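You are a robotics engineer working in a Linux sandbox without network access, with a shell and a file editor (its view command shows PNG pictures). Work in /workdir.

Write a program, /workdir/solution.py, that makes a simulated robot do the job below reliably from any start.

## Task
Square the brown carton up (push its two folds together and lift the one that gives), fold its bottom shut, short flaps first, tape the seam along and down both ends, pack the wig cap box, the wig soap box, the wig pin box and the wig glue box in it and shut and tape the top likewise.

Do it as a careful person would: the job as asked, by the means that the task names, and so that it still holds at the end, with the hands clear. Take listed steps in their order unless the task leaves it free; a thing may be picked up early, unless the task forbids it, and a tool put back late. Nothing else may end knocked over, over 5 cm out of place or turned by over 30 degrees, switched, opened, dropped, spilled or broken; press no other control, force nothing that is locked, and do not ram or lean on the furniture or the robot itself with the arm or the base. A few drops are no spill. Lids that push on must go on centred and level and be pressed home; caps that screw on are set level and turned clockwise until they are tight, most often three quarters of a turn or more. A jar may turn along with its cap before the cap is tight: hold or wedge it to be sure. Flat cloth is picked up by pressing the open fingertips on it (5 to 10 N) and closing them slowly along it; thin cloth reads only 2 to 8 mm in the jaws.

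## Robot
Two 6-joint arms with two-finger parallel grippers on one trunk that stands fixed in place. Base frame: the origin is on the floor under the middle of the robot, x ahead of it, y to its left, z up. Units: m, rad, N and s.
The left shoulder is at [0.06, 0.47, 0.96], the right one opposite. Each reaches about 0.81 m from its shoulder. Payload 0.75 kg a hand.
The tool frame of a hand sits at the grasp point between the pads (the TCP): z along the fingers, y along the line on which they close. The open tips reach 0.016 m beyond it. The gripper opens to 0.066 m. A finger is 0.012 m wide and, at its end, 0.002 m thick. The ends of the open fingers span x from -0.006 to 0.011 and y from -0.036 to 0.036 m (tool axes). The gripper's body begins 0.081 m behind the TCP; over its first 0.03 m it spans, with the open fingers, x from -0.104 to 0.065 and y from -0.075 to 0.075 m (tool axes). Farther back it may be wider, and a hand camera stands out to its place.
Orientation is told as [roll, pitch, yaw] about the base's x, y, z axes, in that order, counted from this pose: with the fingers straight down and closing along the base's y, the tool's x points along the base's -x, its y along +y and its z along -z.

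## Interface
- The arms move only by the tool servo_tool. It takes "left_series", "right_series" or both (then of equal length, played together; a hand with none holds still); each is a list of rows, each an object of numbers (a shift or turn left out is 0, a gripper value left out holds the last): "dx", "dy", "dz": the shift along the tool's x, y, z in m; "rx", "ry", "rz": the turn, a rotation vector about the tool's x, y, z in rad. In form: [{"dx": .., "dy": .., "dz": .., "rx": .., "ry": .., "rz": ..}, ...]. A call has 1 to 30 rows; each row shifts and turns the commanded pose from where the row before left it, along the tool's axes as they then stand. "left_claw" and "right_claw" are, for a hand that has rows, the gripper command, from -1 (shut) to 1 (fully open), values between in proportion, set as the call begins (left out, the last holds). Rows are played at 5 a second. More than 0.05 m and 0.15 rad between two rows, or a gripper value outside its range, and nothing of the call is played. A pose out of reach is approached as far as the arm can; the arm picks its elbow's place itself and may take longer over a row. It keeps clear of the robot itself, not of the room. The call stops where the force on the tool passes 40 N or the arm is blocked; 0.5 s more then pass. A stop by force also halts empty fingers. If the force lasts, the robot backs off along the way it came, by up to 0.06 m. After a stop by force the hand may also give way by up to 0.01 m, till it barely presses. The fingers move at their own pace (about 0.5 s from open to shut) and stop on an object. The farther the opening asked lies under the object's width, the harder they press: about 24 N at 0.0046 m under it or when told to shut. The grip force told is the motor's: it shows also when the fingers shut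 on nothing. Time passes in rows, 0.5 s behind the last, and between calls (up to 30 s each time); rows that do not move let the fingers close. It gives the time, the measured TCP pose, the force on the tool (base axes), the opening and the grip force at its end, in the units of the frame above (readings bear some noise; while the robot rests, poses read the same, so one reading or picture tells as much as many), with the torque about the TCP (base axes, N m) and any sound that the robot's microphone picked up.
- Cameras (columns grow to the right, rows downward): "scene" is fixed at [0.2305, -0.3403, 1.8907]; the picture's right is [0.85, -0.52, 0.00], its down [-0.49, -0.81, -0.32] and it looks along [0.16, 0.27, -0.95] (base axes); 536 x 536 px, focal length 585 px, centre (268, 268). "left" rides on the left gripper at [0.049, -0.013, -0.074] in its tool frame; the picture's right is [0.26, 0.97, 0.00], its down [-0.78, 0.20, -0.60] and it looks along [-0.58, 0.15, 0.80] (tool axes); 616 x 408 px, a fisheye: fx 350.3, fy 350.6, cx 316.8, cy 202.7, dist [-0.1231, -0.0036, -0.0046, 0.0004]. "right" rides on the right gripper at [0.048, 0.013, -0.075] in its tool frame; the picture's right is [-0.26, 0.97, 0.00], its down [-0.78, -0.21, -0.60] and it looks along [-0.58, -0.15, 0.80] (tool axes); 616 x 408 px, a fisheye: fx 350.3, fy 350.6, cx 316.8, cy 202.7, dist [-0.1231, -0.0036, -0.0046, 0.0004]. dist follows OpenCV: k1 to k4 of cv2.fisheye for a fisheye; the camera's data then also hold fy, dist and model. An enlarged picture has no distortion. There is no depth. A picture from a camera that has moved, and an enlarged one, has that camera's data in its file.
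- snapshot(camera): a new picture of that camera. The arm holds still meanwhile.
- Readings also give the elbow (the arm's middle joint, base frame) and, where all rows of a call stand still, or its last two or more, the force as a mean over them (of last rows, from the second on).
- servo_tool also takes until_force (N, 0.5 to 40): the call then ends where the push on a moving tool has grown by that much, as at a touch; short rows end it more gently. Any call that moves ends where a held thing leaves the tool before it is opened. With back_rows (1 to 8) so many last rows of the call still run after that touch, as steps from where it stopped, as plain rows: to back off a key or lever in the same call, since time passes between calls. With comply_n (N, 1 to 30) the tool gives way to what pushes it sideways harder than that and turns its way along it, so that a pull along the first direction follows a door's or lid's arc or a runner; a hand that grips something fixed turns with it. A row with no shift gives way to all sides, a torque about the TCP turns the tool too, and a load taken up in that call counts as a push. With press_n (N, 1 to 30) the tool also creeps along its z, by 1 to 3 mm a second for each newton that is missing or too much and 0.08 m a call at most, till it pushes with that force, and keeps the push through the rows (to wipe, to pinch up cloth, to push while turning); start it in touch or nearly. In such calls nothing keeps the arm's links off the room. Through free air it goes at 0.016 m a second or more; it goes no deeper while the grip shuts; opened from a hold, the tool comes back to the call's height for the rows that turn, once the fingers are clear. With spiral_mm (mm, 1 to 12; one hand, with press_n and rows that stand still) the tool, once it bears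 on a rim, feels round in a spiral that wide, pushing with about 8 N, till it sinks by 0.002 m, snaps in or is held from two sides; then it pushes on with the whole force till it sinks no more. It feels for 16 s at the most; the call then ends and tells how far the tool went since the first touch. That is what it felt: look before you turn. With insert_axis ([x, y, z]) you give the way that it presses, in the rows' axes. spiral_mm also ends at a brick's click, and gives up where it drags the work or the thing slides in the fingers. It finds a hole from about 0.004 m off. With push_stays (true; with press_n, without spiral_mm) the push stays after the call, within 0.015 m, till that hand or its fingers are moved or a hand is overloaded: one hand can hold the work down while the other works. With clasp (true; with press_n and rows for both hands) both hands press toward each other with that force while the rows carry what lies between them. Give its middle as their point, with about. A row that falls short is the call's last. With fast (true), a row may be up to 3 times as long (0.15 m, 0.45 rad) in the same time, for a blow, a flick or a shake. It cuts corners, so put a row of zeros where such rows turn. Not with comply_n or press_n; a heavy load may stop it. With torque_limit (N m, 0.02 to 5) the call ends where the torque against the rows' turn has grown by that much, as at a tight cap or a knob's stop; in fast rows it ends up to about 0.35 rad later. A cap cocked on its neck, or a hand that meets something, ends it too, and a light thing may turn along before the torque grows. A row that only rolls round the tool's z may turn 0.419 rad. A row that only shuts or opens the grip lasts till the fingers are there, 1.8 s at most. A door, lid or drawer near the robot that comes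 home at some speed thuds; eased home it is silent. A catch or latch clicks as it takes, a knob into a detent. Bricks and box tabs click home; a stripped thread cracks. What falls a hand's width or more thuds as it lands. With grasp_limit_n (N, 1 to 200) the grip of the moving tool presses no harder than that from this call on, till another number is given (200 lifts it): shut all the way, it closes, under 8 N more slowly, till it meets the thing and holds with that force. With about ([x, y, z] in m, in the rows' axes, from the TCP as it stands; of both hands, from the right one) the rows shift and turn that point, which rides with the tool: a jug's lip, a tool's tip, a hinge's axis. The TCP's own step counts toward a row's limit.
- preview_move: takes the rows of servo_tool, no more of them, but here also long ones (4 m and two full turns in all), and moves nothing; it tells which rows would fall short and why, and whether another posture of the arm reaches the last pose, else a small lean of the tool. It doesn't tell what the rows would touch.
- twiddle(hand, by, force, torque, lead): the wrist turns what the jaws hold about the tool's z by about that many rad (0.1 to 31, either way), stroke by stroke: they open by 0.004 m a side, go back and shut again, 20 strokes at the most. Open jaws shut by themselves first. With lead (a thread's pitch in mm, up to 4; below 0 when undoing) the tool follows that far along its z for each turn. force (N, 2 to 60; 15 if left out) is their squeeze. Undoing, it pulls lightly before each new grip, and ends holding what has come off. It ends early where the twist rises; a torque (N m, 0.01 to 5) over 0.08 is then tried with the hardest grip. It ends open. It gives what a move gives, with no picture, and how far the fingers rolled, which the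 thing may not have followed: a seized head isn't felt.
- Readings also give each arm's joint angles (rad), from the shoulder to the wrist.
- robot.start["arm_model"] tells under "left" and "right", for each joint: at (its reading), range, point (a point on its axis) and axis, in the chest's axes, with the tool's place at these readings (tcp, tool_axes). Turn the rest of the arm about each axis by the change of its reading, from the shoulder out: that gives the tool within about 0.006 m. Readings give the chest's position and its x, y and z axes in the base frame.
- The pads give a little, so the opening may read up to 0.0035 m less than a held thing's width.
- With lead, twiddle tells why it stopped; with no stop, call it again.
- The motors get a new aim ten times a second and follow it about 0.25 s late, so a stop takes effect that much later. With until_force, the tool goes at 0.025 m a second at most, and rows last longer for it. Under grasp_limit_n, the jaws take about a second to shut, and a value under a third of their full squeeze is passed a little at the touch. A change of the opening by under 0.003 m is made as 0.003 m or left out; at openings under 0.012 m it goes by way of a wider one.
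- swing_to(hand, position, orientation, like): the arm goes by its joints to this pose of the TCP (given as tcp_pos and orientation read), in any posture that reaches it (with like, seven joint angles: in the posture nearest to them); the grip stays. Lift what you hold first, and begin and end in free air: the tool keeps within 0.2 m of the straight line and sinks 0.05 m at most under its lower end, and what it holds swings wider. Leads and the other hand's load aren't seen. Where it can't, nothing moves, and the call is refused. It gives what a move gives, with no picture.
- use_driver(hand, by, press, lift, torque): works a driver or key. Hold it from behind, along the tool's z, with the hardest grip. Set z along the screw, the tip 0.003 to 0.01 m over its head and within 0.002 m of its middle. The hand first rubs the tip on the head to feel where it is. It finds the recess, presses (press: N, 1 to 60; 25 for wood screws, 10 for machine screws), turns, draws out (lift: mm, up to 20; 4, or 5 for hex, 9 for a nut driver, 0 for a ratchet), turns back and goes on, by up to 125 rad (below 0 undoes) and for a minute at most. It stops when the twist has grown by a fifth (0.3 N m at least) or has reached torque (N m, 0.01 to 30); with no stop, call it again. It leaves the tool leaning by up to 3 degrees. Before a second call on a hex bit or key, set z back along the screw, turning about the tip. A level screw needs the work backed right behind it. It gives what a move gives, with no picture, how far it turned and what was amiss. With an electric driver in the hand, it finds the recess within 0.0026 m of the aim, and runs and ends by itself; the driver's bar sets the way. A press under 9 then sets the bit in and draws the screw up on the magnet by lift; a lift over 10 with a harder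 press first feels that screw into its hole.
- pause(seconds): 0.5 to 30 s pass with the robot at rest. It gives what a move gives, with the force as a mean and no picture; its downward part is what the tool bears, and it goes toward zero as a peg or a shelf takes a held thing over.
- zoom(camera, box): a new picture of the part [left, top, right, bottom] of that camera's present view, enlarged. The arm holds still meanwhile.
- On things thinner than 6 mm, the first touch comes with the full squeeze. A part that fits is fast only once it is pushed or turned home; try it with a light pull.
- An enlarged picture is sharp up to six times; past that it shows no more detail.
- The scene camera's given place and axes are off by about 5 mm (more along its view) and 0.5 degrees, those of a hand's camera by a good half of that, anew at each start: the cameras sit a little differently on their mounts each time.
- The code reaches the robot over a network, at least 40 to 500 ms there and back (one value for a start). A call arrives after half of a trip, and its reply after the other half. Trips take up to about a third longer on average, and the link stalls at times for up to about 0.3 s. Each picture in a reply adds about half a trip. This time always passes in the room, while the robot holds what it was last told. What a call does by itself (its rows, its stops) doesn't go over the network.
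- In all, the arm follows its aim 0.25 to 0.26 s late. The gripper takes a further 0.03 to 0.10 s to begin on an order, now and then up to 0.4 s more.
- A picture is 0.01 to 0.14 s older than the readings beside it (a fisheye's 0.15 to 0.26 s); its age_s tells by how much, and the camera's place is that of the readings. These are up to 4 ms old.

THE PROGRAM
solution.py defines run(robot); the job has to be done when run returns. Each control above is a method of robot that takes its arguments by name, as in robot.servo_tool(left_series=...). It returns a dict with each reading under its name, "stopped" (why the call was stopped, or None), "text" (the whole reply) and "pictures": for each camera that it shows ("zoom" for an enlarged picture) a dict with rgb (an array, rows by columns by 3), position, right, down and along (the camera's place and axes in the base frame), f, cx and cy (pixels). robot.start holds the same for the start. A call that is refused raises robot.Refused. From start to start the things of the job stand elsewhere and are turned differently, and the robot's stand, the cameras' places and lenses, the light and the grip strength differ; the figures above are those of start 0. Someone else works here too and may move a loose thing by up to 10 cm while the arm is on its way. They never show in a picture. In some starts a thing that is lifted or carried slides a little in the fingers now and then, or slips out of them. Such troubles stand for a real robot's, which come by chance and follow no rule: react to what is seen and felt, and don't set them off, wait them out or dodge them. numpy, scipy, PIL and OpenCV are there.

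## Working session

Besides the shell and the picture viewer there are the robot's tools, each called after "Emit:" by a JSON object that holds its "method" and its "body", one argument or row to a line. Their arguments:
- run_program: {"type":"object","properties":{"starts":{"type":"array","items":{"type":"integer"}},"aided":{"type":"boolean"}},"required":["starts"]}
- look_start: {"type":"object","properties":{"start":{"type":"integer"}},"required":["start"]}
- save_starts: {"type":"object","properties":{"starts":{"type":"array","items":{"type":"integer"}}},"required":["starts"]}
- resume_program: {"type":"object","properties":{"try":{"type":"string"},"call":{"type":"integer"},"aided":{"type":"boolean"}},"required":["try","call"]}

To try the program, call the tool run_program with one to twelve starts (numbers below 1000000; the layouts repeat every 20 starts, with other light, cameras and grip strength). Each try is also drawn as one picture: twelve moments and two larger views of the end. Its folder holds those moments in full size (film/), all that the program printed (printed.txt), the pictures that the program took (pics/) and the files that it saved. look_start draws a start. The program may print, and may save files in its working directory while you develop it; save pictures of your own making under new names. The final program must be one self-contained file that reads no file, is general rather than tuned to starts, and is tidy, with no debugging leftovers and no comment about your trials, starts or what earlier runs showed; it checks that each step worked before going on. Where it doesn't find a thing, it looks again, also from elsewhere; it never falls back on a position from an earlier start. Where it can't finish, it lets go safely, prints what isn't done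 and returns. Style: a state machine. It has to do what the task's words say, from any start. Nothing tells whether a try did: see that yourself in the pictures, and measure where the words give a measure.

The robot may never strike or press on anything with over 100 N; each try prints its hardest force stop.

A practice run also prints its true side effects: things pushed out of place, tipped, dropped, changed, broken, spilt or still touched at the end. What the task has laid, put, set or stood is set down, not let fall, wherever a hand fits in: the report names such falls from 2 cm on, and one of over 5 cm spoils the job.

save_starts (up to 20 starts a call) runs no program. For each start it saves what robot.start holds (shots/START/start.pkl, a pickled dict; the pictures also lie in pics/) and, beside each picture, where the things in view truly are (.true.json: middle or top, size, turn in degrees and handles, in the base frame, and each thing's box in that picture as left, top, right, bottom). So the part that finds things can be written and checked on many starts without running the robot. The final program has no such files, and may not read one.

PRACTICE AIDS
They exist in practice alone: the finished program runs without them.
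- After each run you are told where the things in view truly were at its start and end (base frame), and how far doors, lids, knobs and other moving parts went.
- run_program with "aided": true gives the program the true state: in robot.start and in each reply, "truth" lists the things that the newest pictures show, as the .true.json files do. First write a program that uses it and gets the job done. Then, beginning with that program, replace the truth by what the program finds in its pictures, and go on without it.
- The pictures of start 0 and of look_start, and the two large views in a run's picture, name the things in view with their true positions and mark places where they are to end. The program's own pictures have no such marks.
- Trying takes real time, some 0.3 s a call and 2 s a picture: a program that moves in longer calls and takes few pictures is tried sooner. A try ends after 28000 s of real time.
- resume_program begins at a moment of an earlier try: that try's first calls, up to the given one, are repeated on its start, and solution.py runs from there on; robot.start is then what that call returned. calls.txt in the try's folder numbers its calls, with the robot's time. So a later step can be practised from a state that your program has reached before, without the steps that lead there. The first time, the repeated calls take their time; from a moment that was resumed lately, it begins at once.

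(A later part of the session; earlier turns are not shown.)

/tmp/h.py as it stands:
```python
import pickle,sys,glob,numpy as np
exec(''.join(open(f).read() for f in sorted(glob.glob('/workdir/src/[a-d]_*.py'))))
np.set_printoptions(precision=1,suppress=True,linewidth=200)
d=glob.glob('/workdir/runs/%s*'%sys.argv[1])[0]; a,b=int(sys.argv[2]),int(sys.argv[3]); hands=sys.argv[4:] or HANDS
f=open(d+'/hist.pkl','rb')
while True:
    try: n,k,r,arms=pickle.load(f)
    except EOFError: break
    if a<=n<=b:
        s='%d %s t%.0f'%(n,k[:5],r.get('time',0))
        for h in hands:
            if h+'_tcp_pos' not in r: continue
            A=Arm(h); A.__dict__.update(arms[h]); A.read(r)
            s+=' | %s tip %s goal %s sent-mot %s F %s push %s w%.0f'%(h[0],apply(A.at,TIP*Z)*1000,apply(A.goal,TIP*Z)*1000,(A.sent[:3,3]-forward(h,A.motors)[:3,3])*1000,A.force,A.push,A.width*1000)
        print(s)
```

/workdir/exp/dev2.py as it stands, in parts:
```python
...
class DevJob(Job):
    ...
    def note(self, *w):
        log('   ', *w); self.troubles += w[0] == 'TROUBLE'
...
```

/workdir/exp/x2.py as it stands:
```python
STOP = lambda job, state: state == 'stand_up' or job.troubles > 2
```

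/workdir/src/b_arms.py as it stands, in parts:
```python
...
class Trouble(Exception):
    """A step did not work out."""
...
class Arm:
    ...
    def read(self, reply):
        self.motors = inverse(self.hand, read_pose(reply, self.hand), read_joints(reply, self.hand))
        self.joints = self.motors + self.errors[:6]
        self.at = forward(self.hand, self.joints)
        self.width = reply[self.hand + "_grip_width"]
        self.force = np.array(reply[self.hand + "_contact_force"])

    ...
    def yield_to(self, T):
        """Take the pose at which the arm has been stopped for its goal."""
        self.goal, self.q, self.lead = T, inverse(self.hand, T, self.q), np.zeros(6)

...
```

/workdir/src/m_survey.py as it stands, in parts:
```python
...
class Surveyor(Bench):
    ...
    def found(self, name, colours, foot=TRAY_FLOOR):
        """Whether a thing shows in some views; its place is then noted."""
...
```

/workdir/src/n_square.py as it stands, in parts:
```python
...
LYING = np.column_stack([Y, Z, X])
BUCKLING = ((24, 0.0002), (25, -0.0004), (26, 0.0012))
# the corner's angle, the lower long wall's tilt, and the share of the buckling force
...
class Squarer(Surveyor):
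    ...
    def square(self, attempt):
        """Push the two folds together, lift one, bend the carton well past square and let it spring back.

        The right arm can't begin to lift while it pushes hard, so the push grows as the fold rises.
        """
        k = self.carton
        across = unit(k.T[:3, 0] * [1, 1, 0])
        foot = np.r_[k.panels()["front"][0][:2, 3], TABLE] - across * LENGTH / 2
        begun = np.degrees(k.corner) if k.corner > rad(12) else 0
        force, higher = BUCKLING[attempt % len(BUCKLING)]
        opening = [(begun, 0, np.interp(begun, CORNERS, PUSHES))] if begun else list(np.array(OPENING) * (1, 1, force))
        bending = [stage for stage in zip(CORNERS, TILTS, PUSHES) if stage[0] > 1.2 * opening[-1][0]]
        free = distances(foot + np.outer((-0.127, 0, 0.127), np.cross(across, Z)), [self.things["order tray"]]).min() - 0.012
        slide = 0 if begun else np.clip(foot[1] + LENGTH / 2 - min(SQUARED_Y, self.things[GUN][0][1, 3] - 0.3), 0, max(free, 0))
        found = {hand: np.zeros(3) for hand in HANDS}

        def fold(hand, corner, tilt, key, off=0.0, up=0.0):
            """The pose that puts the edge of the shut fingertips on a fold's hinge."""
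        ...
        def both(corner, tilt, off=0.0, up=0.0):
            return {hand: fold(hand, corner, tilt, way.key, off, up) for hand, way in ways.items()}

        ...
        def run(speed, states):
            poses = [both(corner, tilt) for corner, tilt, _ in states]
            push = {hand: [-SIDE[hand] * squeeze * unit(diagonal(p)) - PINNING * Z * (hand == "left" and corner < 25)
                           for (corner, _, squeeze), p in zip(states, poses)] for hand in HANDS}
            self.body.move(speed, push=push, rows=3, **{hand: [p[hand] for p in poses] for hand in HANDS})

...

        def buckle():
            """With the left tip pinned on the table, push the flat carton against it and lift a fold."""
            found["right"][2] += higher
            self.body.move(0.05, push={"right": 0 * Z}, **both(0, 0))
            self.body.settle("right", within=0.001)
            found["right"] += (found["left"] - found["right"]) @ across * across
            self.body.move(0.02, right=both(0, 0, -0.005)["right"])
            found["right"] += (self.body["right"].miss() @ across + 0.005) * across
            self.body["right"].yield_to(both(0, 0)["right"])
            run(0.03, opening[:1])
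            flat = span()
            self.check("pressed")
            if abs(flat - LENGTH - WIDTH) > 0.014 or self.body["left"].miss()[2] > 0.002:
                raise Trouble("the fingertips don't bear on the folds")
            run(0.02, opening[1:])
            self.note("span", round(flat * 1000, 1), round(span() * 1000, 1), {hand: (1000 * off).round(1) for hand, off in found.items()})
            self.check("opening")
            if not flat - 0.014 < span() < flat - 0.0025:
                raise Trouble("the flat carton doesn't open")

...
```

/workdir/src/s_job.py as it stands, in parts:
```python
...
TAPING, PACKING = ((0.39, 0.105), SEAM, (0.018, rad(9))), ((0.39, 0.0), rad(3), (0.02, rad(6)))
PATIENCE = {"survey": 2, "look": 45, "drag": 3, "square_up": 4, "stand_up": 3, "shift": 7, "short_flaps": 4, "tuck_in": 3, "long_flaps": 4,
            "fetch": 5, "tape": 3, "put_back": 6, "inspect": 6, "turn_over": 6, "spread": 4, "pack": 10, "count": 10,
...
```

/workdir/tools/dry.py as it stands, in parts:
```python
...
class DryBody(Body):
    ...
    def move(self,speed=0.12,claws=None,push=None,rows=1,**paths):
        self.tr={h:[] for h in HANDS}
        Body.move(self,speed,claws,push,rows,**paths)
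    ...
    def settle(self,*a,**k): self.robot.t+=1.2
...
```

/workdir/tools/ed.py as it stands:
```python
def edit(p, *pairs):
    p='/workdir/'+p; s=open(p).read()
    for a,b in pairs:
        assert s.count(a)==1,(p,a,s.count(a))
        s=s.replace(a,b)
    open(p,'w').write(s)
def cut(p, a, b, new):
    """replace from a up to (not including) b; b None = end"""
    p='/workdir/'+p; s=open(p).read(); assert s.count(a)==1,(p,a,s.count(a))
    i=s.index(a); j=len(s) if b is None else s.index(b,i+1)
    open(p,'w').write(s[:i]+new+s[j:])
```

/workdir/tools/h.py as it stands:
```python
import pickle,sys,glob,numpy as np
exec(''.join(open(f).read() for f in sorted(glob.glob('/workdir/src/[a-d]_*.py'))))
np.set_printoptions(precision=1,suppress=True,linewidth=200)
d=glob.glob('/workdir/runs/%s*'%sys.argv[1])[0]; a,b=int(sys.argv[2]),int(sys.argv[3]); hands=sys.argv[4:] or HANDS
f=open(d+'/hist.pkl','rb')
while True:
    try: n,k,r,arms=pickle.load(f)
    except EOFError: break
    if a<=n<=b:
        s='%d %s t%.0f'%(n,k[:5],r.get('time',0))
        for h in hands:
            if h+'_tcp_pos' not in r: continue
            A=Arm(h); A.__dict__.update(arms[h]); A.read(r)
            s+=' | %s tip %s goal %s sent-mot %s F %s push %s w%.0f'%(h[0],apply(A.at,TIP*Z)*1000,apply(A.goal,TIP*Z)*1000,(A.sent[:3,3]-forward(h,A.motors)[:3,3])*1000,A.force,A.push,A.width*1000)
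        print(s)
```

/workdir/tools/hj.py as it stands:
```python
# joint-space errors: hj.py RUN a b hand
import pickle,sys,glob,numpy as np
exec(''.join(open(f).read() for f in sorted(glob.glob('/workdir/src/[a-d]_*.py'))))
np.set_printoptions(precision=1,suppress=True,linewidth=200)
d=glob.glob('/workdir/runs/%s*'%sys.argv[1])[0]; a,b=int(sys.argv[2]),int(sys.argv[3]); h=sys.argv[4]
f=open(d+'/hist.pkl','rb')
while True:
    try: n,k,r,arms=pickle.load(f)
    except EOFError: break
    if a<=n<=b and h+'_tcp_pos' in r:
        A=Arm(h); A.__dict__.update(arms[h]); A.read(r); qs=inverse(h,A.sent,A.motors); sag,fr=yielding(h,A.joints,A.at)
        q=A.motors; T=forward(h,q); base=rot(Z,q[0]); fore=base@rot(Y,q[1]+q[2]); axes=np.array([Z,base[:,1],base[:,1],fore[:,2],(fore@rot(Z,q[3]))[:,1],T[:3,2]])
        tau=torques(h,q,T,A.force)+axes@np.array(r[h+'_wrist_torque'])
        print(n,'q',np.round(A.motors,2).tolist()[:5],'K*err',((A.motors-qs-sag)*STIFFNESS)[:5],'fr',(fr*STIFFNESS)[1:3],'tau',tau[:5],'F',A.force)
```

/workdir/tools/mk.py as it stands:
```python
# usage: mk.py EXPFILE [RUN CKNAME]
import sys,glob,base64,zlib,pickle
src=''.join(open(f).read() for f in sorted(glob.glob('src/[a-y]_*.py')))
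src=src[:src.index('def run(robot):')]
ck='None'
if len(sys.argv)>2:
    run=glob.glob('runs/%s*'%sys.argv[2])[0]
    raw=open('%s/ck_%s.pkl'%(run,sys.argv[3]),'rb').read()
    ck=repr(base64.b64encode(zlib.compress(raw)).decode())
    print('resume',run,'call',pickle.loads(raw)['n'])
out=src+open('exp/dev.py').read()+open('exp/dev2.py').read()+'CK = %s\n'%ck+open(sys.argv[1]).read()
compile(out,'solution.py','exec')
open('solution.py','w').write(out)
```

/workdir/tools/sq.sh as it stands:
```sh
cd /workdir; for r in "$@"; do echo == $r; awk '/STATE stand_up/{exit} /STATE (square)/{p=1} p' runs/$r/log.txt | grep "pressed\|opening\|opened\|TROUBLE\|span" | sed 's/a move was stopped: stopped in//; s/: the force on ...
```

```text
truly, parts that move: brown carton left wall turns from 90 (shut) to 0 (open) degrees: 2 at the start, 2 to 135 on the way, 87.4 at the end; brown carton left bottom flap turns from 90 (shut) to 0 (open) degrees: 0 at the start, 0 to 150.3 on the way, 89.7 at the end; brown carton front bottom flap turns from 90 (shut) to 0 (open) degrees: 0 at the start, 0 to 90.4 on the way, 90 at the end; brown carton back wall turns from 90 (shut) to 0 (open) degrees: 178 at the start, 45 to 178 on the way, 92.6 at the end; brown carton left top flap turns from 90 (shut) to 0 (open) degrees: 0 at the start, 0 to 146.7 on the way, 90.3 at the end; brown carton back bottom flap turns from 90 (shut) to 0 (open) degrees: 0 at the start, -28.2 to 90.4 on the way, 90 at the end; brown carton front top flap turns from 90 (shut) to 0 (open) degrees: 0 at the start, -68.2 to 90.4 on the way, 90.3 at the end; brown carton back top flap turns from 90 (shut) to 0 (open) degrees: 0 at the start, -76.9 to 90.3 on the way, 90.3 at the end
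END done 2 0

start 70: the program ran to its end; ended at 1356 s after 773 calls; force stops 0; side effects: none; picture: runs/104_start70/film.png
truly, at the start (base frame, m): brown carton middle [0.346, 0.193, 0.742], turned -92.0 degrees; wig cap box middle [0.242, -0.18, 0.761], turned -96.0 degrees; brown carton inside top [0.301, 0.195, 0.818], turned -92.0 degrees; wig soap box middle [0.328, -0.186, 0.76], turned -95.0 degrees; wig pin box middle [0.41, -0.192, 0.758], turned -93.0 degrees; wig glue box middle [0.482, -0.197, 0.759], turned -92.0 degrees; order tray middle [0.362, -0.189, 0.745], turned -94.0 degrees; brown carton right wall middle [0.339, 0.008, 0.744], turned to 2.0 degrees (shut 90.0, open 0.0); brown carton right bottom flap middle [0.254, 0.011, 0.744], turned to -0.0 degrees (shut 90.0, open 0.0); brown carton back wall middle [0.34, 0.043, 0.751], turned to 178.0 degrees (shut 90.0, open 0.0); brown carton back bottom flap middle [0.252, 0.047, 0.751], turned to 0.0 degrees (shut 90.0, open 0.0); brown carton back top flap middle [0.429, 0.04, 0.751], turned to 0.0 degrees (shut 90.0, open 0.0); brown carton left wall middle [0.347, 0.228, 0.748], turned to 2.0 degrees (shut 90.0, open 0.0); brown carton left bottom flap middle [0.262, 0.231, 0.748], turned to 0.0 degrees (shut 90.0, open 0.0); brown carton front bottom flap middle [0.257, 0.196, 0.742], turned to 0.0 degrees (shut 90.0, open 0.0); brown carton left top flap middle [0.432, 0.225, 0.748], turned to 0.0 degrees (shut 90.0, open 0.0)
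truly, at the end (base frame, m): brown carton middle [0.342, 0.164, 0.792], turned 34.0 degrees; brown carton left top flap middle [0.326, 0.062, 0.839], turned to 90.3 degrees (shut 90.0, open 0.0); brown carton right top flap middle [0.45, 0.141, 0.839], turned to 90.2 degrees (shut 90.0, open 0.0); brown carton left wall middle [0.295, 0.039, 0.792], turned to 87.4 degrees (shut 90.0, open 0.0); brown carton right wall middle [0.481, 0.164, 0.792], turned to 87.4 degrees (shut 90.0, open 0.0); brown carton front top flap middle [0.364, 0.132, 0.843], turned to 90.3 degrees (shut 90.0, open 0.0); brown carton back top flap middle [0.412, 0.071, 0.843], turned to 90.3 degrees (shut 90.0, open 0.0); order tray middle [0.362, -0.189, 0.745], turned -94.0 degrees; brown carton back wall middle [0.433, 0.04, 0.792], turned to 92.6 degrees (shut 90.0, open 0.0); red tape gun middle [0.338, 0.498, 0.773], turned -7.0 degrees; carton leaflet middle [0.678, 0.158, 0.873], turned -96.0 degrees; packing tray middle [0.362, 0.488, 0.745], turned -101.0 degrees
truly, parts that move: brown carton right wall turns from 90 (shut) to 0 (open) degrees: 2 at the start, 2 to 135 on the way, 87.4 at the end; brown carton right bottom flap turns from 90 (shut) to 0 (open) degrees: -0 at the start, -0 to 150.6 on the way, 89.8 at the end; brown carton back wall turns from 90 (shut) to 0 (open) degrees: 178 at the start, 45 to 178 on the way, 92.6 at the end; brown carton back bottom flap turns from 90 (shut) to 0 (open) degrees: 0 at the start, -6 to 90.4 on the way, 90 at the end; brown carton back top flap turns from 90 (shut) to 0 (open) degrees: 0 at the start, -74.4 to 90.4 on the way, 90.3 at the end; brown carton left wall turns from 90 (shut) to 0 (open) degrees: 2 at the start,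 2 to 135 on the way, 87.4 at the end; brown carton left bottom flap turns from 90 (shut) to 0 (open) degrees: 0 at the start, 0 to 153.8 on the way, 89.7 at the end; brown carton front bottom flap turns from 90 (shut) to 0 (open) degrees: 0 at the start, 0 to 90.4 on the way, 90 at the end
END done 2 0

start 69: the program ran to its end; ended at 1166 s after 660 calls; force stops 0; side effects: none; picture: runs/104_start69/film.png
truly, at the start (base frame, m): wig cap box middle [0.278, -0.202, 0.761], turned -97.0 degrees; brown carton inside top [0.355, 0.165, 0.818], turned -90.0 degrees; wig soap box middle [0.364, -0.209, 0.76], turned -95.0 degrees; wig pin box middle [0.445, -0.216, 0.758], turned -94.0 degrees; wig glue box middle [0.517, -0.222, 0.759], turned -92.0 degrees; brown carton left bottom flap middle [0.315, 0.2, 0.748], turned to 0.0 degrees (shut 90.0, open 0.0); brown carton front bottom flap middle [0.311, 0.165, 0.742], turned to 0.0 degrees (shut 90.0, open 0.0); brown carton left wall middle [0.4, 0.2, 0.748], turned to 2.0 degrees (shut 90.0, open 0.0); brown carton back bottom flap middle [0.311, 0.015, 0.751], turned to 0.0 degrees (shut 90.0, open 0.0); brown carton back wall middle [0.4, 0.015, 0.751], turned to 178.0 degrees (shut 90.0, open 0.0); brown carton right bottom flap middle [0.315, -0.02, 0.744], turned to -0.0 degrees (shut 90.0, open 0.0); brown carton left top flap middle [0.485, 0.2, 0.748], turned to 0.0 degrees (shut 90.0, open 0.0); brown carton front top flap middle [0.489, 0.165, 0.742], turned to 0.0 degrees (shut 90.0, open 0.0); brown carton back top flap middle [0.489, 0.015, 0.751], turned to 0.0 degrees (shut 90.0, open 0.0); order tray middle [0.398, -0.212, 0.745], turned -95.0 degrees; red tape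 gun middle [0.401, 0.418, 0.773], turned -4.0 degrees
truly, at the end (base frame, m): brown carton middle [0.345, 0.172, 0.792], turned 31.0 degrees; red tape gun middle [0.373, 0.424, 0.773], turned 0.0 degrees; brown carton left top flap middle [0.323, 0.072, 0.839], turned to 90.1 degrees (shut 90.0, open 0.0); brown carton right top flap middle [0.451, 0.144, 0.839], turned to 90.0 degrees (shut 90.0, open 0.0); packing tray middle [0.406, 0.418, 0.745], turned -94.0 degrees; brown carton left wall middle [0.291, 0.051, 0.792], turned to 87.5 degrees (shut 90.0, open 0.0); brown carton right wall middle [0.483, 0.165, 0.792], turned to 87.5 degrees (shut 90.0, open 0.0); brown carton back top flap middle [0.409, 0.076, 0.843], turned to 90.3 degrees (shut 90.0, open 0.0); brown carton front top flap middle [0.365, 0.139, 0.843], turned to 90.3 degrees (shut 90.0, open 0.0); brown carton back wall middle [0.429, 0.043, 0.792], turned to 92.5 degrees (shut 90.0, open 0.0); order tray middle [0.397, -0.212, 0.745], turned -95.0 degrees; carton leaflet middle [0.742, 0.099, 0.873], turned -86.0 degrees
truly, parts that move: brown carton left bottom flap turns from 90 (shut) to 0 (open) degrees: 0 at the start, 0 to 150.8 on the way, 89.7 at the end; brown carton front bottom flap turns from 90 (shut) to 0 (open) degrees: 0 at the start, 0 to 90.4 on the way, 90 at the end; brown carton left wall turns from 90 (shut) to 0 (open) degrees: 2 at the start, 2 to 135 on the way, 87.5 at the end; brown carton back bottom flap turns from 90 (shut) to 0 (open) degrees: 0 at the start, -6.2 to 90.4 on the way, 90 at the end; brown carton back wall turns from 90 (shut) to 0 (open) degrees: 178 at the start, 45 to 178 on the way, 92.5 at the end; brown carton right bottom flap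 turns from 90 (shut) to 0 (open) degrees: -0 at the start, -0 to 152.4 on the way, 89.7 at the end; brown carton left top flap turns from 90 (shut) to 0 (open) degrees: 0 at the start, 0 to 146.4 on the way, 90.1 at the end; brown carton front top flap turns from 90 (shut) to 0 (open) degrees: 0 at the start, -68.6 to 90.4 on the way, 90.3 at the end
END done 2 0
```

```bash
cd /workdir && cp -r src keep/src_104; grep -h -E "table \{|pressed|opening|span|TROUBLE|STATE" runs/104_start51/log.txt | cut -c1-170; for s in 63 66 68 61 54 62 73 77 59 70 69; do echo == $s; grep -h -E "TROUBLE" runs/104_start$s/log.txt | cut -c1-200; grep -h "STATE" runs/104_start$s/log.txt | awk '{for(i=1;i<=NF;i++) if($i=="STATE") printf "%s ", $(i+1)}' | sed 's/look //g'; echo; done
```

```text
STATE survey [0 t0]
STATE look [51 t47]
STATE drag [58 t72]
STATE look [64 t89]
STATE square_up [72 t96]
    table {'left': array([-3.4, 12.1, -3.1]), 'right': array([ -0.4, -12.6,  -0.4])}
  [84 t123] pressed L m 0,0,0 w0 R m 0,0,-5 w0 | true 419,123,747 az89 ez 10,0,0 co2 fl 0,0,0,0
    span 370.1 369.3 {'left': array([-3.4, 12.1, -3.1]), 'right': array([-0.2, 12.1, -0.2])}
  [85 t127] opening L m 0,1,0 w0 R m 3,-5,-2 w0 | true 420,126,774 az89 ez 10,0,0 co2 fl 0,0,0,0
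    TROUBLE the flat carton doesn't open
STATE retreat [85 t127]
STATE look [88 t131]
STATE square_up [95 t138]
    table {'left': array([-2.9, 10.7, -3. ]), 'right': array([ -0.2, -13.6,  -0.4])}
  [105 t181] pressed L m 0,0,0 w0 R m 1,0,-5 w0 | true 422,136,747 az90 ez 10,0,0 co2 fl 0,0,0,0
    span 370.0 369.4 {'left': array([-2.9, 10.7, -3. ]), 'right': array([ 0. , 10.7, -0.8])}
  [106 t185] opening L m 1,0,0 w0 R m 4,-5,-2 w0 | true 424,139,774 az90 ez 10,0,0 co2 fl 0,0,0,0
    TROUBLE the flat carton doesn't open
STATE retreat [106 t185]
STATE look [109 t189]
STATE drag [116 t196]
STATE look [122 t234]
STATE square_up [129 t240]
    table {'left': array([-3.9, 10.6, -3.2]), 'right': array([  0.1, -12.8,  -0.3])}
  [138 t264] pressed L m 1,-1,0 w0 R m -1,0,-6 w0 | true 425,122,747 az89 ez 10,0,0 co2 fl 0,0,0,0
    span 370.0 369.5 {'left': array([-3.9, 10.6, -3.2]), 'right': array([0.3, 9.4, 0.9])}
  [139 t268] opening L m 0,-1,0 w0 R m 2,-5,-2 w0 | true 426,126,775 az89 ez 10,0,0 co2 fl 0,0,0,0
    TROUBLE the flat carton doesn't open
STATE retreat [139 t268]
STATE look [142 t272]
STATE square_up [149 t278]
    table {'left': array([-3.3, 12.5, -3.2]), 'right': array([ -1.6, -13.3,  -0.6])}
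  [159 t320] pressed L m 0,-1,0 w0 R m -2,0,-5 w0 | true 427,139,747 az89 ez 10,0,0 co2 fl 0,0,0,0
    span 370.4 369.4 {'left': array([-3.3, 12.5, -3.2]), 'right': array([-1.5, 11.7, -0.4])}
  [160 t324] opening L m 1,0,0 w0 R m 2,-5,-2 w0 | true 429,142,774 az89 ez 10,0,0 co2 fl 0,0,0,0
    TROUBLE the flat carton doesn't open
STATE retreat [160 t324]
STATE look [163 t329]
STATE drag [170 t336]
STATE look [176 t374]
== 63
survey drag square_up stand_up short_flaps tuck_in long_flaps fetch tape put_back inspect turn_over turn_over shift spread pack count pack count pack count pack count shift short_flaps tuck_in long_flaps fetch tape put_back inspect 
== 66
    TROUBLE the flat carton doesn't open
survey drag square_up retreat drag square_up stand_up short_flaps tuck_in long_flaps fetch tape put_back inspect turn_over turn_over shift spread pack count pack count pack count pack count shift short_flaps tuck_in long_flaps fetch tape put_back inspect 
== 68
survey drag square_up stand_up short_flaps tuck_in long_flaps fetch tape put_back inspect turn_over turn_over shift spread pack count pack count pack count pack count shift short_flaps tuck_in long_flaps fetch tape put_back inspect 
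== 61
    TROUBLE the wig glue box has been moved
survey drag square_up stand_up short_flaps tuck_in long_flaps fetch tape put_back inspect turn_over turn_over shift spread pack count pack count pack count pack retreat pack count shift short_flaps tuck_in long_flaps fetch tape put_back inspect 
== 54
survey drag drag square_up stand_up short_flaps tuck_in long_flaps fetch tape put_back inspect turn_over turn_over shift spread pack count pack count pack count pack count shift short_flaps tuck_in long_flaps fetch tape put_back inspect 
== 62
    TROUBLE a move was stopped: stopped in row 3 (right hand): the held thing left the tool; the commanded pose is now the measured one
survey drag square_up stand_up short_flaps tuck_in long_flaps fetch tape put_back inspect turn_over turn_over shift spread pack retreat count pack count pack count pack count pack count shift short_flaps tuck_in tuck_in long_flaps fetch tape put_back inspect 
== 73
survey drag square_up stand_up short_flaps tuck_in long_flaps fetch tape put_back inspect turn_over turn_over shift spread pack count pack count pack count pack count shift short_flaps tuck_in tuck_in long_flaps fetch tape put_back inspect 
== 77
    TROUBLE the flat carton doesn't open
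survey drag square_up retreat square_up stand_up short_flaps tuck_in long_flaps fetch tape put_back inspect turn_over turn_over shift spread pack count pack count pack count pack count shift short_flaps tuck_in long_flaps fetch tape put_back inspect 
== 59
    TROUBLE the gun sits badly in the fingers
survey drag square_up stand_up short_flaps short_flaps tuck_in long_flaps fetch tape put_back inspect turn_over turn_over shift spread pack count pack count pack count pack count shift short_flaps tuck_in long_flaps fetch tape put_back inspect fetch retreat put_back inspect 
== 70
    TROUBLE the gun sits badly in the fingers
    TROUBLE the fingers have come down on the wig cap box
survey drag square_up stand_up short_flaps tuck_in long_flaps fetch retreat put_back inspect fetch tape put_back inspect fetch tape put_back inspect turn_over turn_over shift spread pack retreat pack count pack count pack count pack count shift short_flaps tuck_in long_flaps fetch tape put_back inspect 
== 69
survey square_up stand_up short_flaps tuck_in long_flaps fetch tape put_back inspect fetch tape put_back inspect turn_over turn_over shift spread pack count pack count pack count pack count shift short_flaps tuck_in long_flaps fetch tape put_back inspect 
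```

```bash
cd /workdir && python3 tools/h.py 104_start51 78 85 right; python3 tools/hj.py 104_start51 80 85 right; for s in 63 66 68 61 54 62 73 77 59 70 69; do echo == $s; grep -h -E "pressed|opening|span" runs/104_start$s/log.txt | sed 's/ ez [-0-9,]*//g; s/ fl [-0-9,]*//g; s/ w0//g; s/{.*//; s/  */ /g' | tr '\n' ' '; echo; done
```

```text
78 servo t115 | r tip [408.5 -85.4 741.7] goal [408.8 -83.8 746.1] sent-mot [ -4.3  -4.6 -13.6] F [-8.2 -7.8 20.3] push [-0. -0. -8.] w0
79 servo t116 | r tip [409.3 -85.3 749.5] goal [408.5 -85.4 746.5] sent-mot [ 5.7  5.4 21.2] F [12.2 11.1 -8.9] push [0. 0. 0.] w0
80 servo t117 | r tip [408.2 -86.7 746.2] goal [408.5 -85.4 746.5] sent-mot [3.7 4.6 5.5] F [-10.8  -9.1   3.6] push [0. 0. 0.] w0
81 servo t118 | r tip [408.3 -84.6 745.9] goal [408.5 -85.4 746.5] sent-mot [3.6 4.4 6.3] F [-13.3 -11.6   3.7] push [0. 0. 0.] w0
82 servo t119 | r tip [408.  -84.5 746.1] goal [408.5 -85.4 746.5] sent-mot [ 5.9  5.  21.4] F [11.6 10.6 -9.1] push [0. 0. 0.] w0
83 servo t122 | r tip [409.4 -60.8 741.4] goal [408.8 -55.7 746.5] sent-mot [1.9 9.7 9.7] F [-15.7 -18.8   5.2] push [0. 0. 0.] w0
84 servo t123 | r tip [409.1 -60.6 741.6] goal [408.8 -60.7 746.5] sent-mot [-1.8 19.3 28.8] F [13.1  0.8 -7.3] push [ 0.  10.1 -0.2] w0
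85 servo t127 | r tip [411.9 -54.5 794.7] goal [408.9 -49.7 797. ] sent-mot [-7.7 23.5 31.8] F [16.4 -4.6 -3.6] push [ 0.  12.3 -2. ] w0
80 q [0.71, 0.7, 1.62, 0.49, 0.63] K*err [-0.1 -2.5  4.4  0.  -0.8] fr [2.4 2.8] tau [ 0.8  0.8  4.3 -0.4  2.3] F [-10.8  -9.1   3.6]
81 q [0.71, 0.7, 1.61, 0.48, 0.63] K*err [ 0.2 -2.3  3.  -0.7 -0.7] fr [2.4 2.8] tau [ 0.8  1.2  5.5 -0.4  2.7] F [-13.3 -11.6   3.7]
82 q [0.71, 0.7, 1.61, 0.49, 0.63] K*err [ 0.5  1.7 -2.  -0.7 -0.4] fr [2.4 2.8] tau [-0.8  1.2 -4.   0.3 -3. ] F [11.6 10.6 -9.1]
83 q [0.75, 0.76, 1.51, 0.44, 0.66] K*err [-1.2 -2.2  6.6 -0.3 -1. ] fr [2.5 2.8] tau [-0.5  1.8  7.4 -0.9  3.8] F [-15.7 -18.8   5.2]
84 q [0.75, 0.76, 1.51, 0.45, 0.67] K*err [-3.4  2.6 -1.6 -1.7  1.5] fr [2.5 2.8] tau [-4.8  2.3 -1.3 -1.  -1.7] F [13.1  0.8 -7.3]
85 q [0.73, 0.65, 1.54, 0.51, 0.7] K*err [-4.8  2.7 -0.3 -2.7  1.6] fr [2.4 2.9] tau [-7.9  1.1 -1.5 -1.8 -2. ] F [16.4 -4.6 -3.6]
== 63
 [84 t154] pressed L m 1,0,0 R m 2,0,-1 | true 410,211,746 az86 co2  span 369.3 360.7   [85 t159] opening L m 1,0,0 R m -1,3,7 | true 413,218,776 az87 co26 
== 66
 [83 t129] pressed L m 0,-1,0 R m -1,0,-6 | true 386,186,747 az90 co2  span 369.7 369.6   [84 t134] opening L m 1,2,0 R m 1,-4,-4 | true 388,191,773 az90 co2  [115 t186] pressed L m 1,1,0 R m 2,0,-3 | true 387,195,746 az89 co2  span 370.9 361.4   [116 t189] opening L m 1,0,0 R m 1,5,12 | true 388,202,778 az90 co27 
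== 68
 [84 t143] pressed L m 0,0,0 R m 1,0,-1 | true 400,139,746 az86 co2  span 370.4 362.6   [85 t147] opening L m 0,-1,0 R m 1,1,6 | true 406,144,775 az87 co25 
== 61
 [84 t137] pressed L m 1,-1,0 R m -1,0,-2 | true 416,81,746 az91 co2  span 364.9 356.0   [85 t141] opening L m 0,-1,0 R m 0,3,9 | true 416,87,777 az92 co26 
== 54
 [97 t148] pressed L m 0,0,0 R m -2,1,-3 | true 405,58,746 az85 co2  span 365.9 358.7   [98 t153] opening L m -1,-2,0 R m 2,0,4 | true 407,62,774 az85 co24 
== 62
 [84 t124] pressed L m 0,0,0 R m -2,1,-1 | true 413,-29,746 az90 co2  span 365.1 358.2   [85 t129] opening L m -2,-2,1 R m 0,0,2 | true 413,-25,773 az90 co23 
== 73
 [81 t117] pressed L m 0,0,0 R m 0,2,-1 | true 405,78,746 az90 co2  span 364.1 355.0   [82 t121] opening L m 0,-1,0 R m 1,5,9 | true 403,84,777 az90 co26 
== 77
 [82 t116] pressed L m 0,-1,0 R m -1,1,0 | true 400,50,746 az89 co2  span 363.3 333.2   [83 t121] opening L m -9,-13,1 R m -7,13,4 | true 398,29,746 az92 co2  [102 t171] pressed L m 0,-1,0 R m -1,2,-1 | true 398,46,746 az92 co2  span 363.3 355.9   [103 t176] opening L m -1,-2,0 R m 0,2,5 | true 398,51,774 az92 co24 
== 59
 [83 t156] pressed L m 0,0,0 R m 0,0,-2 | true 397,88,746 az91 co2  span 365.5 357.5   [84 t160] opening L m -1,-1,0 R m 1,2,6 | true 395,93,775 az90 co25 
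== 70
 [81 t122] pressed L m 1,0,0 R m 1,0,-1 | true 407,115,746 az92 co2  span 369.3 360.0   [82 t125] opening L m 0,-1,0 R m 2,4,10 | true 403,122,777 az91 co27 
== 69
 [70 t99] pressed L m 0,0,0 R m -3,2,-1 | true 400,107,746 az90 co2  span 363.9 356.1   [71 t103] opening L m -1,-2,0 R m 0,3,6 | true 400,111,775 az90 co25 
```

```bash
cd /workdir && for r in 104_start{63,66,68,61,54,62,73,77,59,70,69} 103_start{35,57,31,36,53}; do for n in $(grep -h "pressed" runs/$r/log.txt | sed 's/ *\[\([0-9]*\) .*/\1/'); do echo -n "$r $n: "; python3 tools/h.py $r $((n-2)) $n right | sed 's/.*tip \[\([^]]*\)\] goal \[\([^]]*\)\].*/\1 \2/' | awk '{printf "  y %+.1f z %+.1f |", $2-$5, $3-$6}'; grep -h -A2 "\[$n .*pressed" runs/$r/log.txt | grep -o "span [0-9.]* [0-9.]*"; done; done
```

```text
104_start63 84:   y +0.8 z -1.5 |  y -4.7 z -1.8 |  y +0.2 z -1.4 |span 369.3 360.7
104_start66 83:   y +0.4 z -0.2 |  y -5.7 z -5.0 |  y +0.1 z -5.6 |span 369.7 369.6
104_start66 115:   y +0.0 z +0.4 |  y -5.2 z -3.1 |  y -0.2 z -2.9 |span 370.9 361.4
104_start68 84:   y +1.3 z +0.4 |  y -5.4 z -1.0 |  y +0.0 z -1.4 |span 370.4 362.6
104_start61 84:   y -0.5 z -0.3 |  y -0.6 z -2.0 |  y -0.1 z -2.5 |span 364.9 356.0
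104_start54 97:   y -0.3 z -0.3 |  y -2.1 z -3.6 |  y +0.9 z -2.9 |span 365.9 358.7
104_start62 84:   y -0.3 z +0.8 |  y -1.1 z -1.7 |  y +0.6 z -0.9 |span 365.1 358.2
104_start73 81:   y +0.3 z -0.4 |  y -1.3 z -1.4 |  y +1.8 z -0.9 |span 364.1 355.0
104_start77 82:   y -0.3 z +0.8 |  y -0.5 z +0.1 |  y +1.5 z +0.2 |span 363.3 333.2
104_start77 102:   y +0.0 z +0.0 |  y -1.0 z -1.1 |  y +1.8 z -1.0 |span 363.3 355.9
104_start59 83:   y +0.1 z +0.7 |  y -1.2 z -1.6 |  y +0.2 z -1.5 |span 365.5 357.5
104_start70 81:   y +0.0 z -0.7 |  y -4.4 z -1.0 |  y +0.2 z -1.4 |span 369.3 360.0
104_start69 70:   y +0.9 z +1.0 |  y -1.8 z -1.7 |  y +2.5 z -0.6 |span 363.9 356.1
103_start35 84:   y -1.4 z -0.9 |  y -1.5 z -1.2 |  y +3.3 z -1.3 |span 362.8 333.2
103_start35 104:   y +0.0 z -0.8 |  y -1.8 z -1.4 |  y +2.7 z -2.0 |span 363.0 355.2
103_start57 84:   y +0.9 z +0.7 |  y -1.7 z +0.3 |  y +2.9 z +0.7 |span 363.2 332.6
103_start57 107:   y +0.3 z +0.8 |  y -1.1 z -0.5 |  y +2.4 z +0.0 |span 362.8 354.9
103_start31 81:   y -0.1 z +0.3 |  y -7.4 z -2.0 |  y -0.4 z -2.2 |span 372.7 363.5
103_start36 70:   y +0.0 z +0.1 |  y -4.3 z -3.8 |  y +0.0 z -4.2 |span 369.0 361.5
103_start53 84:   y +0.6 z -1.2 |  y -2.0 z -2.8 |  y +1.9 z -3.3 |span 364.8 356.3
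```

```bash
cd /workdir && python3 - <<'E'
exec(open('/workdir/tools/ed.py').read())
edit('src/n_square.py',
("BUCKLING = ((24, 0.0002), (25, -0.0004), (26, 0.0012))","# for each attempt: the buckling force, and how far under the fold's hinge the right tip is to bear\nBUCKLING = ((24, 0.0019), (26, 0.0024), (28, 0.0014))"),
("force, higher = BUCKLING","force, under = BUCKLING"),
('''        def buckle():
            """With the left tip pinned on the table, push the flat carton against it and lift a fold."""
            found["right"][2] += higher
            self.body.move(0.05, push={"right": 0 * Z}, **both(0, 0))
            self.body.settle("right", within=0.001)
            found["right"] += (found["left"] - found["right"]) @ across * across
            self.body.move(0.02, right=both(0, 0, -0.005)["right"])
            found["right"] += (self.body["right"].miss() @ across + 0.005) * across
            self.body["right"].yield_to(both(0, 0)["right"])
            run(0.03, opening[:1])
''','''        def close_in():
            """Push the flat carton against the pinned left tip, at a height where the right one slips neither over nor under."""
            wanted = found["right"][2] - under
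            self.body.move(0.05, push={"right": 0 * Z}, **both(0, 0))
            self.body.settle("right", within=0.001)
            found["right"] += (found["left"] - found["right"]) @ across * across
            for beyond in (0.005, 0.002, 0.002, 0.002, 0.002):
                self.body.move(0.02, right=both(0, 0, -beyond)["right"])
                miss = self.body["right"].miss()
                found["right"] += (miss @ across + beyond) * across
                self.body["right"].yield_to(both(0, 0)["right"])
                high = found["right"][2] + miss[2] - wanted
                self.note("high", round(high * 1000, 1), (miss * 1000).round(1))
                if abs(high) < 0.0012:
                    return
                found["right"][2] -= np.clip(0.7 * high, -0.001, 0.002)
                self.body.move(0.03, right=both(0, 0, 0.006)["right"])
                self.body.settle("right", within=0.001)
            raise Trouble("the right fingertip doesn't meet its fold")

        def buckle():
            """Pinch the flat carton between the fingertips and lift the right fold."""
            close_in()
            run(0.03, opening[:1])
'''))
edit('src/s_job.py',('"square_up": 4','"square_up": 6'))
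E
python3 tools/mk.py exp/x2.py; grep -n "" runs/104_start70/log.txt | sed -n '/STATE fetch/,/STATE turn_over/p' | cut -c1-190 | head -90
```

```text
92:STATE fetch [157 t340]
93:    left (0, 220) cost 0.2 gap 115 graze inf [ 0.84 -0.24  2.29 -0.82  1.28 -1.07] [ 0.84 -0.24  2.29 -0.82  1.28 -1.07]
94:    travel left 0.5 2
95:  FOUND red tape gun 356,492,773 y-10 q0.95 | true 357,491,773 y-11.0 t0
96:    left 0 cost 0.9 gap 23 graze inf [ 0.1  -0.26  2.58  0.    0.81  0.28] [ 0.18 -0.27  2.04 -0.34  0.73  0.54]
97:    travel left 0.5 2
98:  FOUND red tape gun 359,493,773 y-10 q0.82 | true 357,491,773 y-11.0 t0
99:[171 t363] gripped L m -2,1,0 F -3,0,-4 w21.8 R m 2,1,1 F -6,0,0 w65.9 | gun pinch -95,-16,4 pivot 0 play -0.4 roller -262,-187,-145 lean 90 axis 0,0,57 own 86 90 grip 19.1
100:[172 t366] lifted L m 0,-1,3 F 11,-6,-7 w21.8 R m 3,0,2 F -5,0,0 w65.9 | gun pinch -100,-16,6 pivot 109 play -0.1 roller -320,-180,-102 lean 14 axis -37,39,21 own -1 21 grip 19.7
101:[173 t368] hangs L m -1,0,4 F 10,-6,-7 w21.8 R m 3,0,2 F -5,-1,-1 w65.9 | gun pinch -103,-16,4 pivot 130 play 0.1 roller -264,-242,-118 lean -0 axis -39,42,0 own -0 0 grip 7.3
102:[175 t372] stands L m 1,0,-2 F -1,0,5 w21.8 R m 3,0,2 F -5,0,0 w65.9 | gun pinch -102,-16,5 pivot 131 play -0.7 roller -258,-232,-165 lean 14 axis -39,42,-1 own 20 -1 grip 18.8
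103:[176 t374] open L m 0,0,-2 F -2,2,1 w25.9 R m 3,1,2 F -5,0,0 w65.9 | gun pinch -103,-17,9 pivot 130 play -0.7 roller -262,-234,-165 lean 15 axis -39,42,0 own 20 0 grip 0.0
104:[177 t375] slid L m 1,1,1 F 2,2,7 w25.9 R m 3,1,3 F -5,0,0 w65.9 | gun pinch -46,-17,7 pivot 130 play -1.2 roller -263,-235,-165 lean 15 axis -39,42,0 own 20 0 grip 0.1
105:[179 t378] lifted L m -1,0,1 F -3,-1,-13 w22.2 R m 3,1,3 F -4,-1,0 w65.9 | gun pinch -83,-16,20 pivot 130 play 0.5 roller -271,-254,-159 lean 17 axis -42,39,2 own 22 2 grip 23.4
106:    left 0 cost 0.5 gap 226 graze inf [-0.63  0.11  1.13 -0.2   1.24  0.29] [-0.63  0.11  1.13 -0.2   1.24  0.29]
107:    travel left 2.2 2
108:    right (0, 0) cost 0.2 gap 121 graze inf [0.6  0.36 1.09 1.15 1.25 0.08] [0.6  0.36 1.09 1.15 1.25 0.08]
109:    travel right 0.5 2
110:    right (1, 140) cost 1.0 gap 134 graze inf [0.5  0.65 1.11 1.83 1.11 1.96] [0.5  0.65 1.11 1.83 1.11 1.96]
111:    travel right 0.5 2
112:  HELD -83,-20,22 127,-1 q0.88
113:[190 t391] held L m -1,2,-6 F -1,-2,3 w21.8 R m -1,1,-1 F -2,0,4 w65.9 | gun pinch -85,-17,20 pivot 125 play -1.2 roller -23,10,36 lean -1 axis 0,57,4 own -1 4 grip 24.0
114:    TROUBLE the gun sits badly in the fingers
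115:STATE retreat [190 t391]
116:STATE put_back [193 t396]
117:    left 0 cost 2.9 gap 226 graze inf [-0.65  0.3   0.69 -0.16  1.54  0.23] [-0.65  0.3   0.69 -0.16  1.54  0.23]
118:    travel left 1.8 2
119:    right (0, 60) cost 0.4 gap 127 graze inf [0.63 0.2  1.62 1.83 0.95 0.36] [0.63 0.2  1.62 1.83 0.95 0.36]
120:    travel right 0.5 2
121:    right (1, 140) cost 0.9 gap 135 graze inf [0.5  0.65 1.11 1.83 1.12 1.95] [0.5  0.65 1.11 1.83 1.12 1.95]
122:    travel right 0.5 2
123:  HELD -83,-21,25 124,-1 q0.84
124:[203 t406] held L m 0,3,-7 F 3,-14,-15 w21.8 R m 0,0,0 F 19,-4,-2 w65.9 | gun pinch -83,-18,21 pivot 123 play -1.8 roller -21,18,73 lean -2 axis -2,57,3 own -2 3 grip 24.6
125:    left 0 cost 1.0 gap 21 graze inf [-0.37 -0.16  2.    0.6   0.84 -0.38] [0.1  0.03 2.66 0.   0.46 0.28]
126:    travel left 1.7 2
127:[205 t411] above L m 0,0,0 F -8,14,-2 w21.8 R m 0,0,-1 F 10,-2,1 w65.9 | gun pinch -83,-15,20 pivot 123 play -1.4 roller -257,-233,-127 lean 14 axis -39,42,-1 own 20 -1 grip 24.0
128:[206 t413] stands L m -1,0,5 F 0,2,11 w21.8 R m 0,1,-1 F 8,-2,0 w65.9 | gun pinch -83,-16,20 pivot 124 play -1.1 roller -267,-234,-165 lean 16 axis -40,41,1 own 21 1 grip 24.1
129:[207 t415] open L m -1,1,5 F -2,1,1 w25.5 R m 0,1,-1 F 8,-1,1 w65.9 | gun pinch -84,-17,18 pivot 125 play -1.0 roller -269,-236,-165 lean 16 axis -39,42,0 own 21 0 grip 0.1
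130:[208 t417] slid L m 1,0,0 F 7,-10,-4 w25.5 R m 0,1,-1 F 7,-2,1 w65.9 | gun pinch -95,-17,3 pivot 110 play 0.4 roller -270,-237,-165 lean 16 axis -38,43,0 own 22 0 grip 0.3
131:[209 t418] shut L m 0,1,0 F 5,-8,0 w21.8 R m 0,1,-1 F 8,0,1 w65.9 | gun pinch -95,-15,2 pivot 110 play 0.7 roller -270,-237,-165 lean 16 axis -39,42,0 own 22 0 grip 19.5
132:[210 t420] tilted L m 0,1,-3 F -7,9,0 w21.8 R m -1,1,-2 F 6,-1,1 w65.9 | gun pinch -98,-16,5 pivot 110 play -0.2 roller -260,-244,-158 lean 25 axis -35,38,24 own 11 25 grip 20.1
133:[212 t425] lies L m -1,-1,1 F 8,-9,12 w21.8 R m -1,1,-2 F 6,-1,1 w65.9 | gun pinch -95,-17,7 pivot -2 play -0.8 roller -260,-187,-138 lean 93 axis 1,-2,57 own -165 88 grip 10.3
134:[214 t428] left L m 1,-1,0 F 0,2,-10 w44.8 R m -1,1,-3 F 5,-1,1 w65.9 | gun pinch -96,-18,84 pivot -0 play 0.2 roller -261,-189,-145 lean 90 axis 0,0,57 own 85 90 grip 0.0
135:    left (0, 0) cost 0.3 gap 167 graze inf [ 0.38  0.05  1.82 -0.12  1.69  0.69] [ 0.38  0.05  1.82 -0.12  1.69  0.69]
136:    travel left 0.5 2
137:  FOUND red tape gun 352,493,773 y-9 q0.95 | true 355,492,773 y-10.0 t0
138:STATE inspect [218 t433]
139:    left (0, 100) cost 0.4 gap 139 graze inf [-0.11  0.37  1.2  -0.47  1.73  2.03] [-0.11  0.37  1.2  -0.47  1.73  2.03]
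140:    travel left 0.5 2
141:    right (0, 180) cost 0.5 gap 130 graze inf [ 1.43 -0.1   2.08  1.82 -0.84  2.38] [ 1.43 -0.1   2.08  1.82 -0.84  2.38]
142:    travel right 0.5 2
143:  SEEN 396,101,866 az36 ez 0,0,10 co92 fl 45,92,51,91 q0.08 254,254 | true 396,101,866 az36 ez 0,0,10 co93 fl 46,94,53,92
144:    tape [0.     0.0476 0.    ]
145:STATE fetch [225 t441]
146:    left (0, 100) cost 0.3 gap 148 graze inf [ 0.15 -0.44  2.27  0.2   1.07  2.01] [ 0.15 -0.44  2.27  0.2   1.07  2.01]
147:    travel left 0.5 2
148:  FOUND red tape gun 353,493,773 y-9 q0.94 | true 355,492,773 y-10.0 t0
149:    left 0 cost 0.8 gap 23 graze inf [ 0.1  -0.27  2.59  0.    0.81  0.26] [ 0.19 -0.28  2.05 -0.33  0.73  0.52]
150:    travel left 0.5 2
151:  FOUND red tape gun 359,493,773 y-9 q0.79 | true 355,492,773 y-10.0 t0
152:[237 t467] gripped L m -1,0,-1 F 6,-3,4 w21.8 R m 3,2,1 F -3,-3,-2 w65.9 | gun pinch -96,-17,3 pivot -0 play -0.5 roller -262,-202,-145 lean 90 axis 0,0,57 own 86 90 grip 19.4
153:[238 t471] lifted L m 2,0,-1 F 11,-7,-8 w21.8 R m 3,2,2 F -3,-3,-2 w65.9 | gun pinch -101,-16,4 pivot 109 play -0.4 roller -318,-196,-105 lean 15 axis -37,39,21 own -0 21 grip 20.0
154:[239 t473] hangs L m 1,2,1 F 6,-5,-4 w21.8 R m 3,2,2 F -3,-3,-2 w65.9 | gun pinch -103,-17,3 pivot 131 play -0.4 roller -258,-258,-122 lean -1 axis -40,41,-1 own -0 -1 grip 7.5
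155:[241 t476] stands L m 1,1,-1 F 0,1,5 w21.8 R m 3,2,2 F -3,-3,-1 w65.9 | gun pinch -103,-15,3 pivot 131 play -0.4 roller -259,-249,-165 lean 14 axis -41,40,-1 own 20 -1 grip 19.3
156:[242 t478] open L m 1,1,-1 F -2,1,0 w25.9 R m 3,2,2 F -2,-3,-2 w65.9 | gun pinch -103,-17,10 pivot 130 play -0.8 roller -258,-250,-165 lean 14 axis -41,40,0 own 20 -0 grip 0.1
157:[243 t480] slid L m 0,0,0 F 1,1,6 w25.9 R m 3,2,2 F -2,-2,-1 w65.9 | gun pinch -44,-17,8 pivot 130 play -1.9 roller -260,-252,-165 lean 14 axis -40,41,0 own 20 0 grip 0.1
158:[245 t482] lifted L m 0,-1,0 F -3,1,-14 w21.8 R m 3,2,3 F -3,-2,-1 w65.9 | gun pinch -43,-15,8 pivot 130 play -0.8 roller -260,-253,-124 lean 15 axis -40,41,0 own 20 0 grip 24.3
159:    left 0 cost 0.5 gap 220 graze inf [-0.64  0.15  1.07 -0.2   1.25  0.29] [-0.64  0.15  1.07 -0.2   1.25  0.29]
160:    travel left 2.2 2
161:    right (0, 200) cost 0.4 gap 114 graze inf [ 1.02  0.04  1.5   2.59 -0.53  1.96] [ 1.02  0.04  1.5   2.59 -0.53  1.96]
162:    travel right 0.5 2
163:    right (1, 140) cost 1.0 gap 134 graze inf [0.48 0.64 1.13 1.84 1.13 1.94] [0.48 0.64 1.13 1.84 1.13 1.94]
164:    travel right 0.5 2
165:  HELD -44,-20,13 130,-1 q0.91
166:[256 t496] held L m -1,3,-10 F 0,-2,-1 w21.8 R m -1,1,0 F 20,-4,-1 w65.9 | gun pinch -45,-17,8 pivot 130 play -0.7 roller -27,3,72 lean -1 axis 0,57,-1 own -1 -1 grip 23.8
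167:STATE tape [256 t496]
168:    left 0 cost 0.2 gap 77 graze inf [-0.37  0.31  1.02 -0.38  1.22  0.59] [-1.68  0.58  1.27  1.18  1.42 -0.63]
169:    travel left 2.2 2
170:    right (35, -1) cost 0.7 gap 111 graze inf [ 1.19  0.49  1.15 -0.37  1.    0.68] [ 1.19  0.54  1.32 -0.44  0.79  0.79]
171:    travel right 1.8 3
172:  [263 t508] holds L m 1,1,-10 w22 R m -2,2,-5 w51 | true 395,103,866 az36 ez 0,0,10 co93 fl 90,94,90,92
173:[264 t510] [-0.146, -0.043, 0.0, 0.0, 0.0, 0.0] L m 3,0,1 F -11,19,2 w21.8 R m 0,-3,-5 F 1,-1,23 w51.1 | gun pinch -44,-17,8 pivot 130 play -0.9 roller -136,4,-41 lean -1 axis 2,57,0 own
174:[265 t512] [-0.13, -0.043, 10.0, 0.052, 3.5, 0.0] L m -1,0,1 F -13,19,1 w21.8 R m 0,-3,-5 F 2,-1,22 w51.1 | gun pinch -44,-17,8 pivot 129 play 1.4 roller -125,5,-43 lean 9 axis 3,57,0 ow
175:[266 t513] [-0.124, -0.043, 10.0, 0.052, 3.5, 0.0] L m -1,0,1 F -13,18,1 w21.8 R m 0,-3,-5 F 2,-2,22 w51.1 | gun pinch -44,-17,9 pivot 129 play 2.7 roller -126,8,-43 lean 11 axis 2,57,1 
176:  .. call 267 servo_tool ['heard: rip']
177:[267 t514] [-0.118, -0.043, 10.0, 0.052, 3.5, 0.0] L m -3,-1,1 F -14,18,0 w22.2 R m 0,-3,-5 F 1,0,22 w51.1 | gun pinch -45,-17,8 pivot 129 play 3.2 roller -124,8,-43 lean 12 axis 1,57,1 
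178:  .. call 268 servo_tool ['heard: rip']
179:[268 t516] [-0.112, -0.004, 10.0, 0.052, 3.5, 0.0] L m -4,0,2 F -7,3,-12 w22.6 R m 0,-3,-5 F 2,0,21 w51.1 | gun pinch -44,-16,9 pivot 127 play 4.7 roller -124,15,-4 lean 14 axis 1,57,3 o
180:[269 t518] [-0.094, 0.022, 6.0, 0.0, 0.0, 0.0] L m 0,1,-1 F -9,20,5 w21.8 R m 0,-3,-5 F 2,0,21 w51.1 | gun pinch -46,-17,8 pivot 127 play -0.0 roller -90,17,19 lean 6 axis -2,57,3 own 6 
181:  .. call 270 servo_tool ['heard: rip']
```

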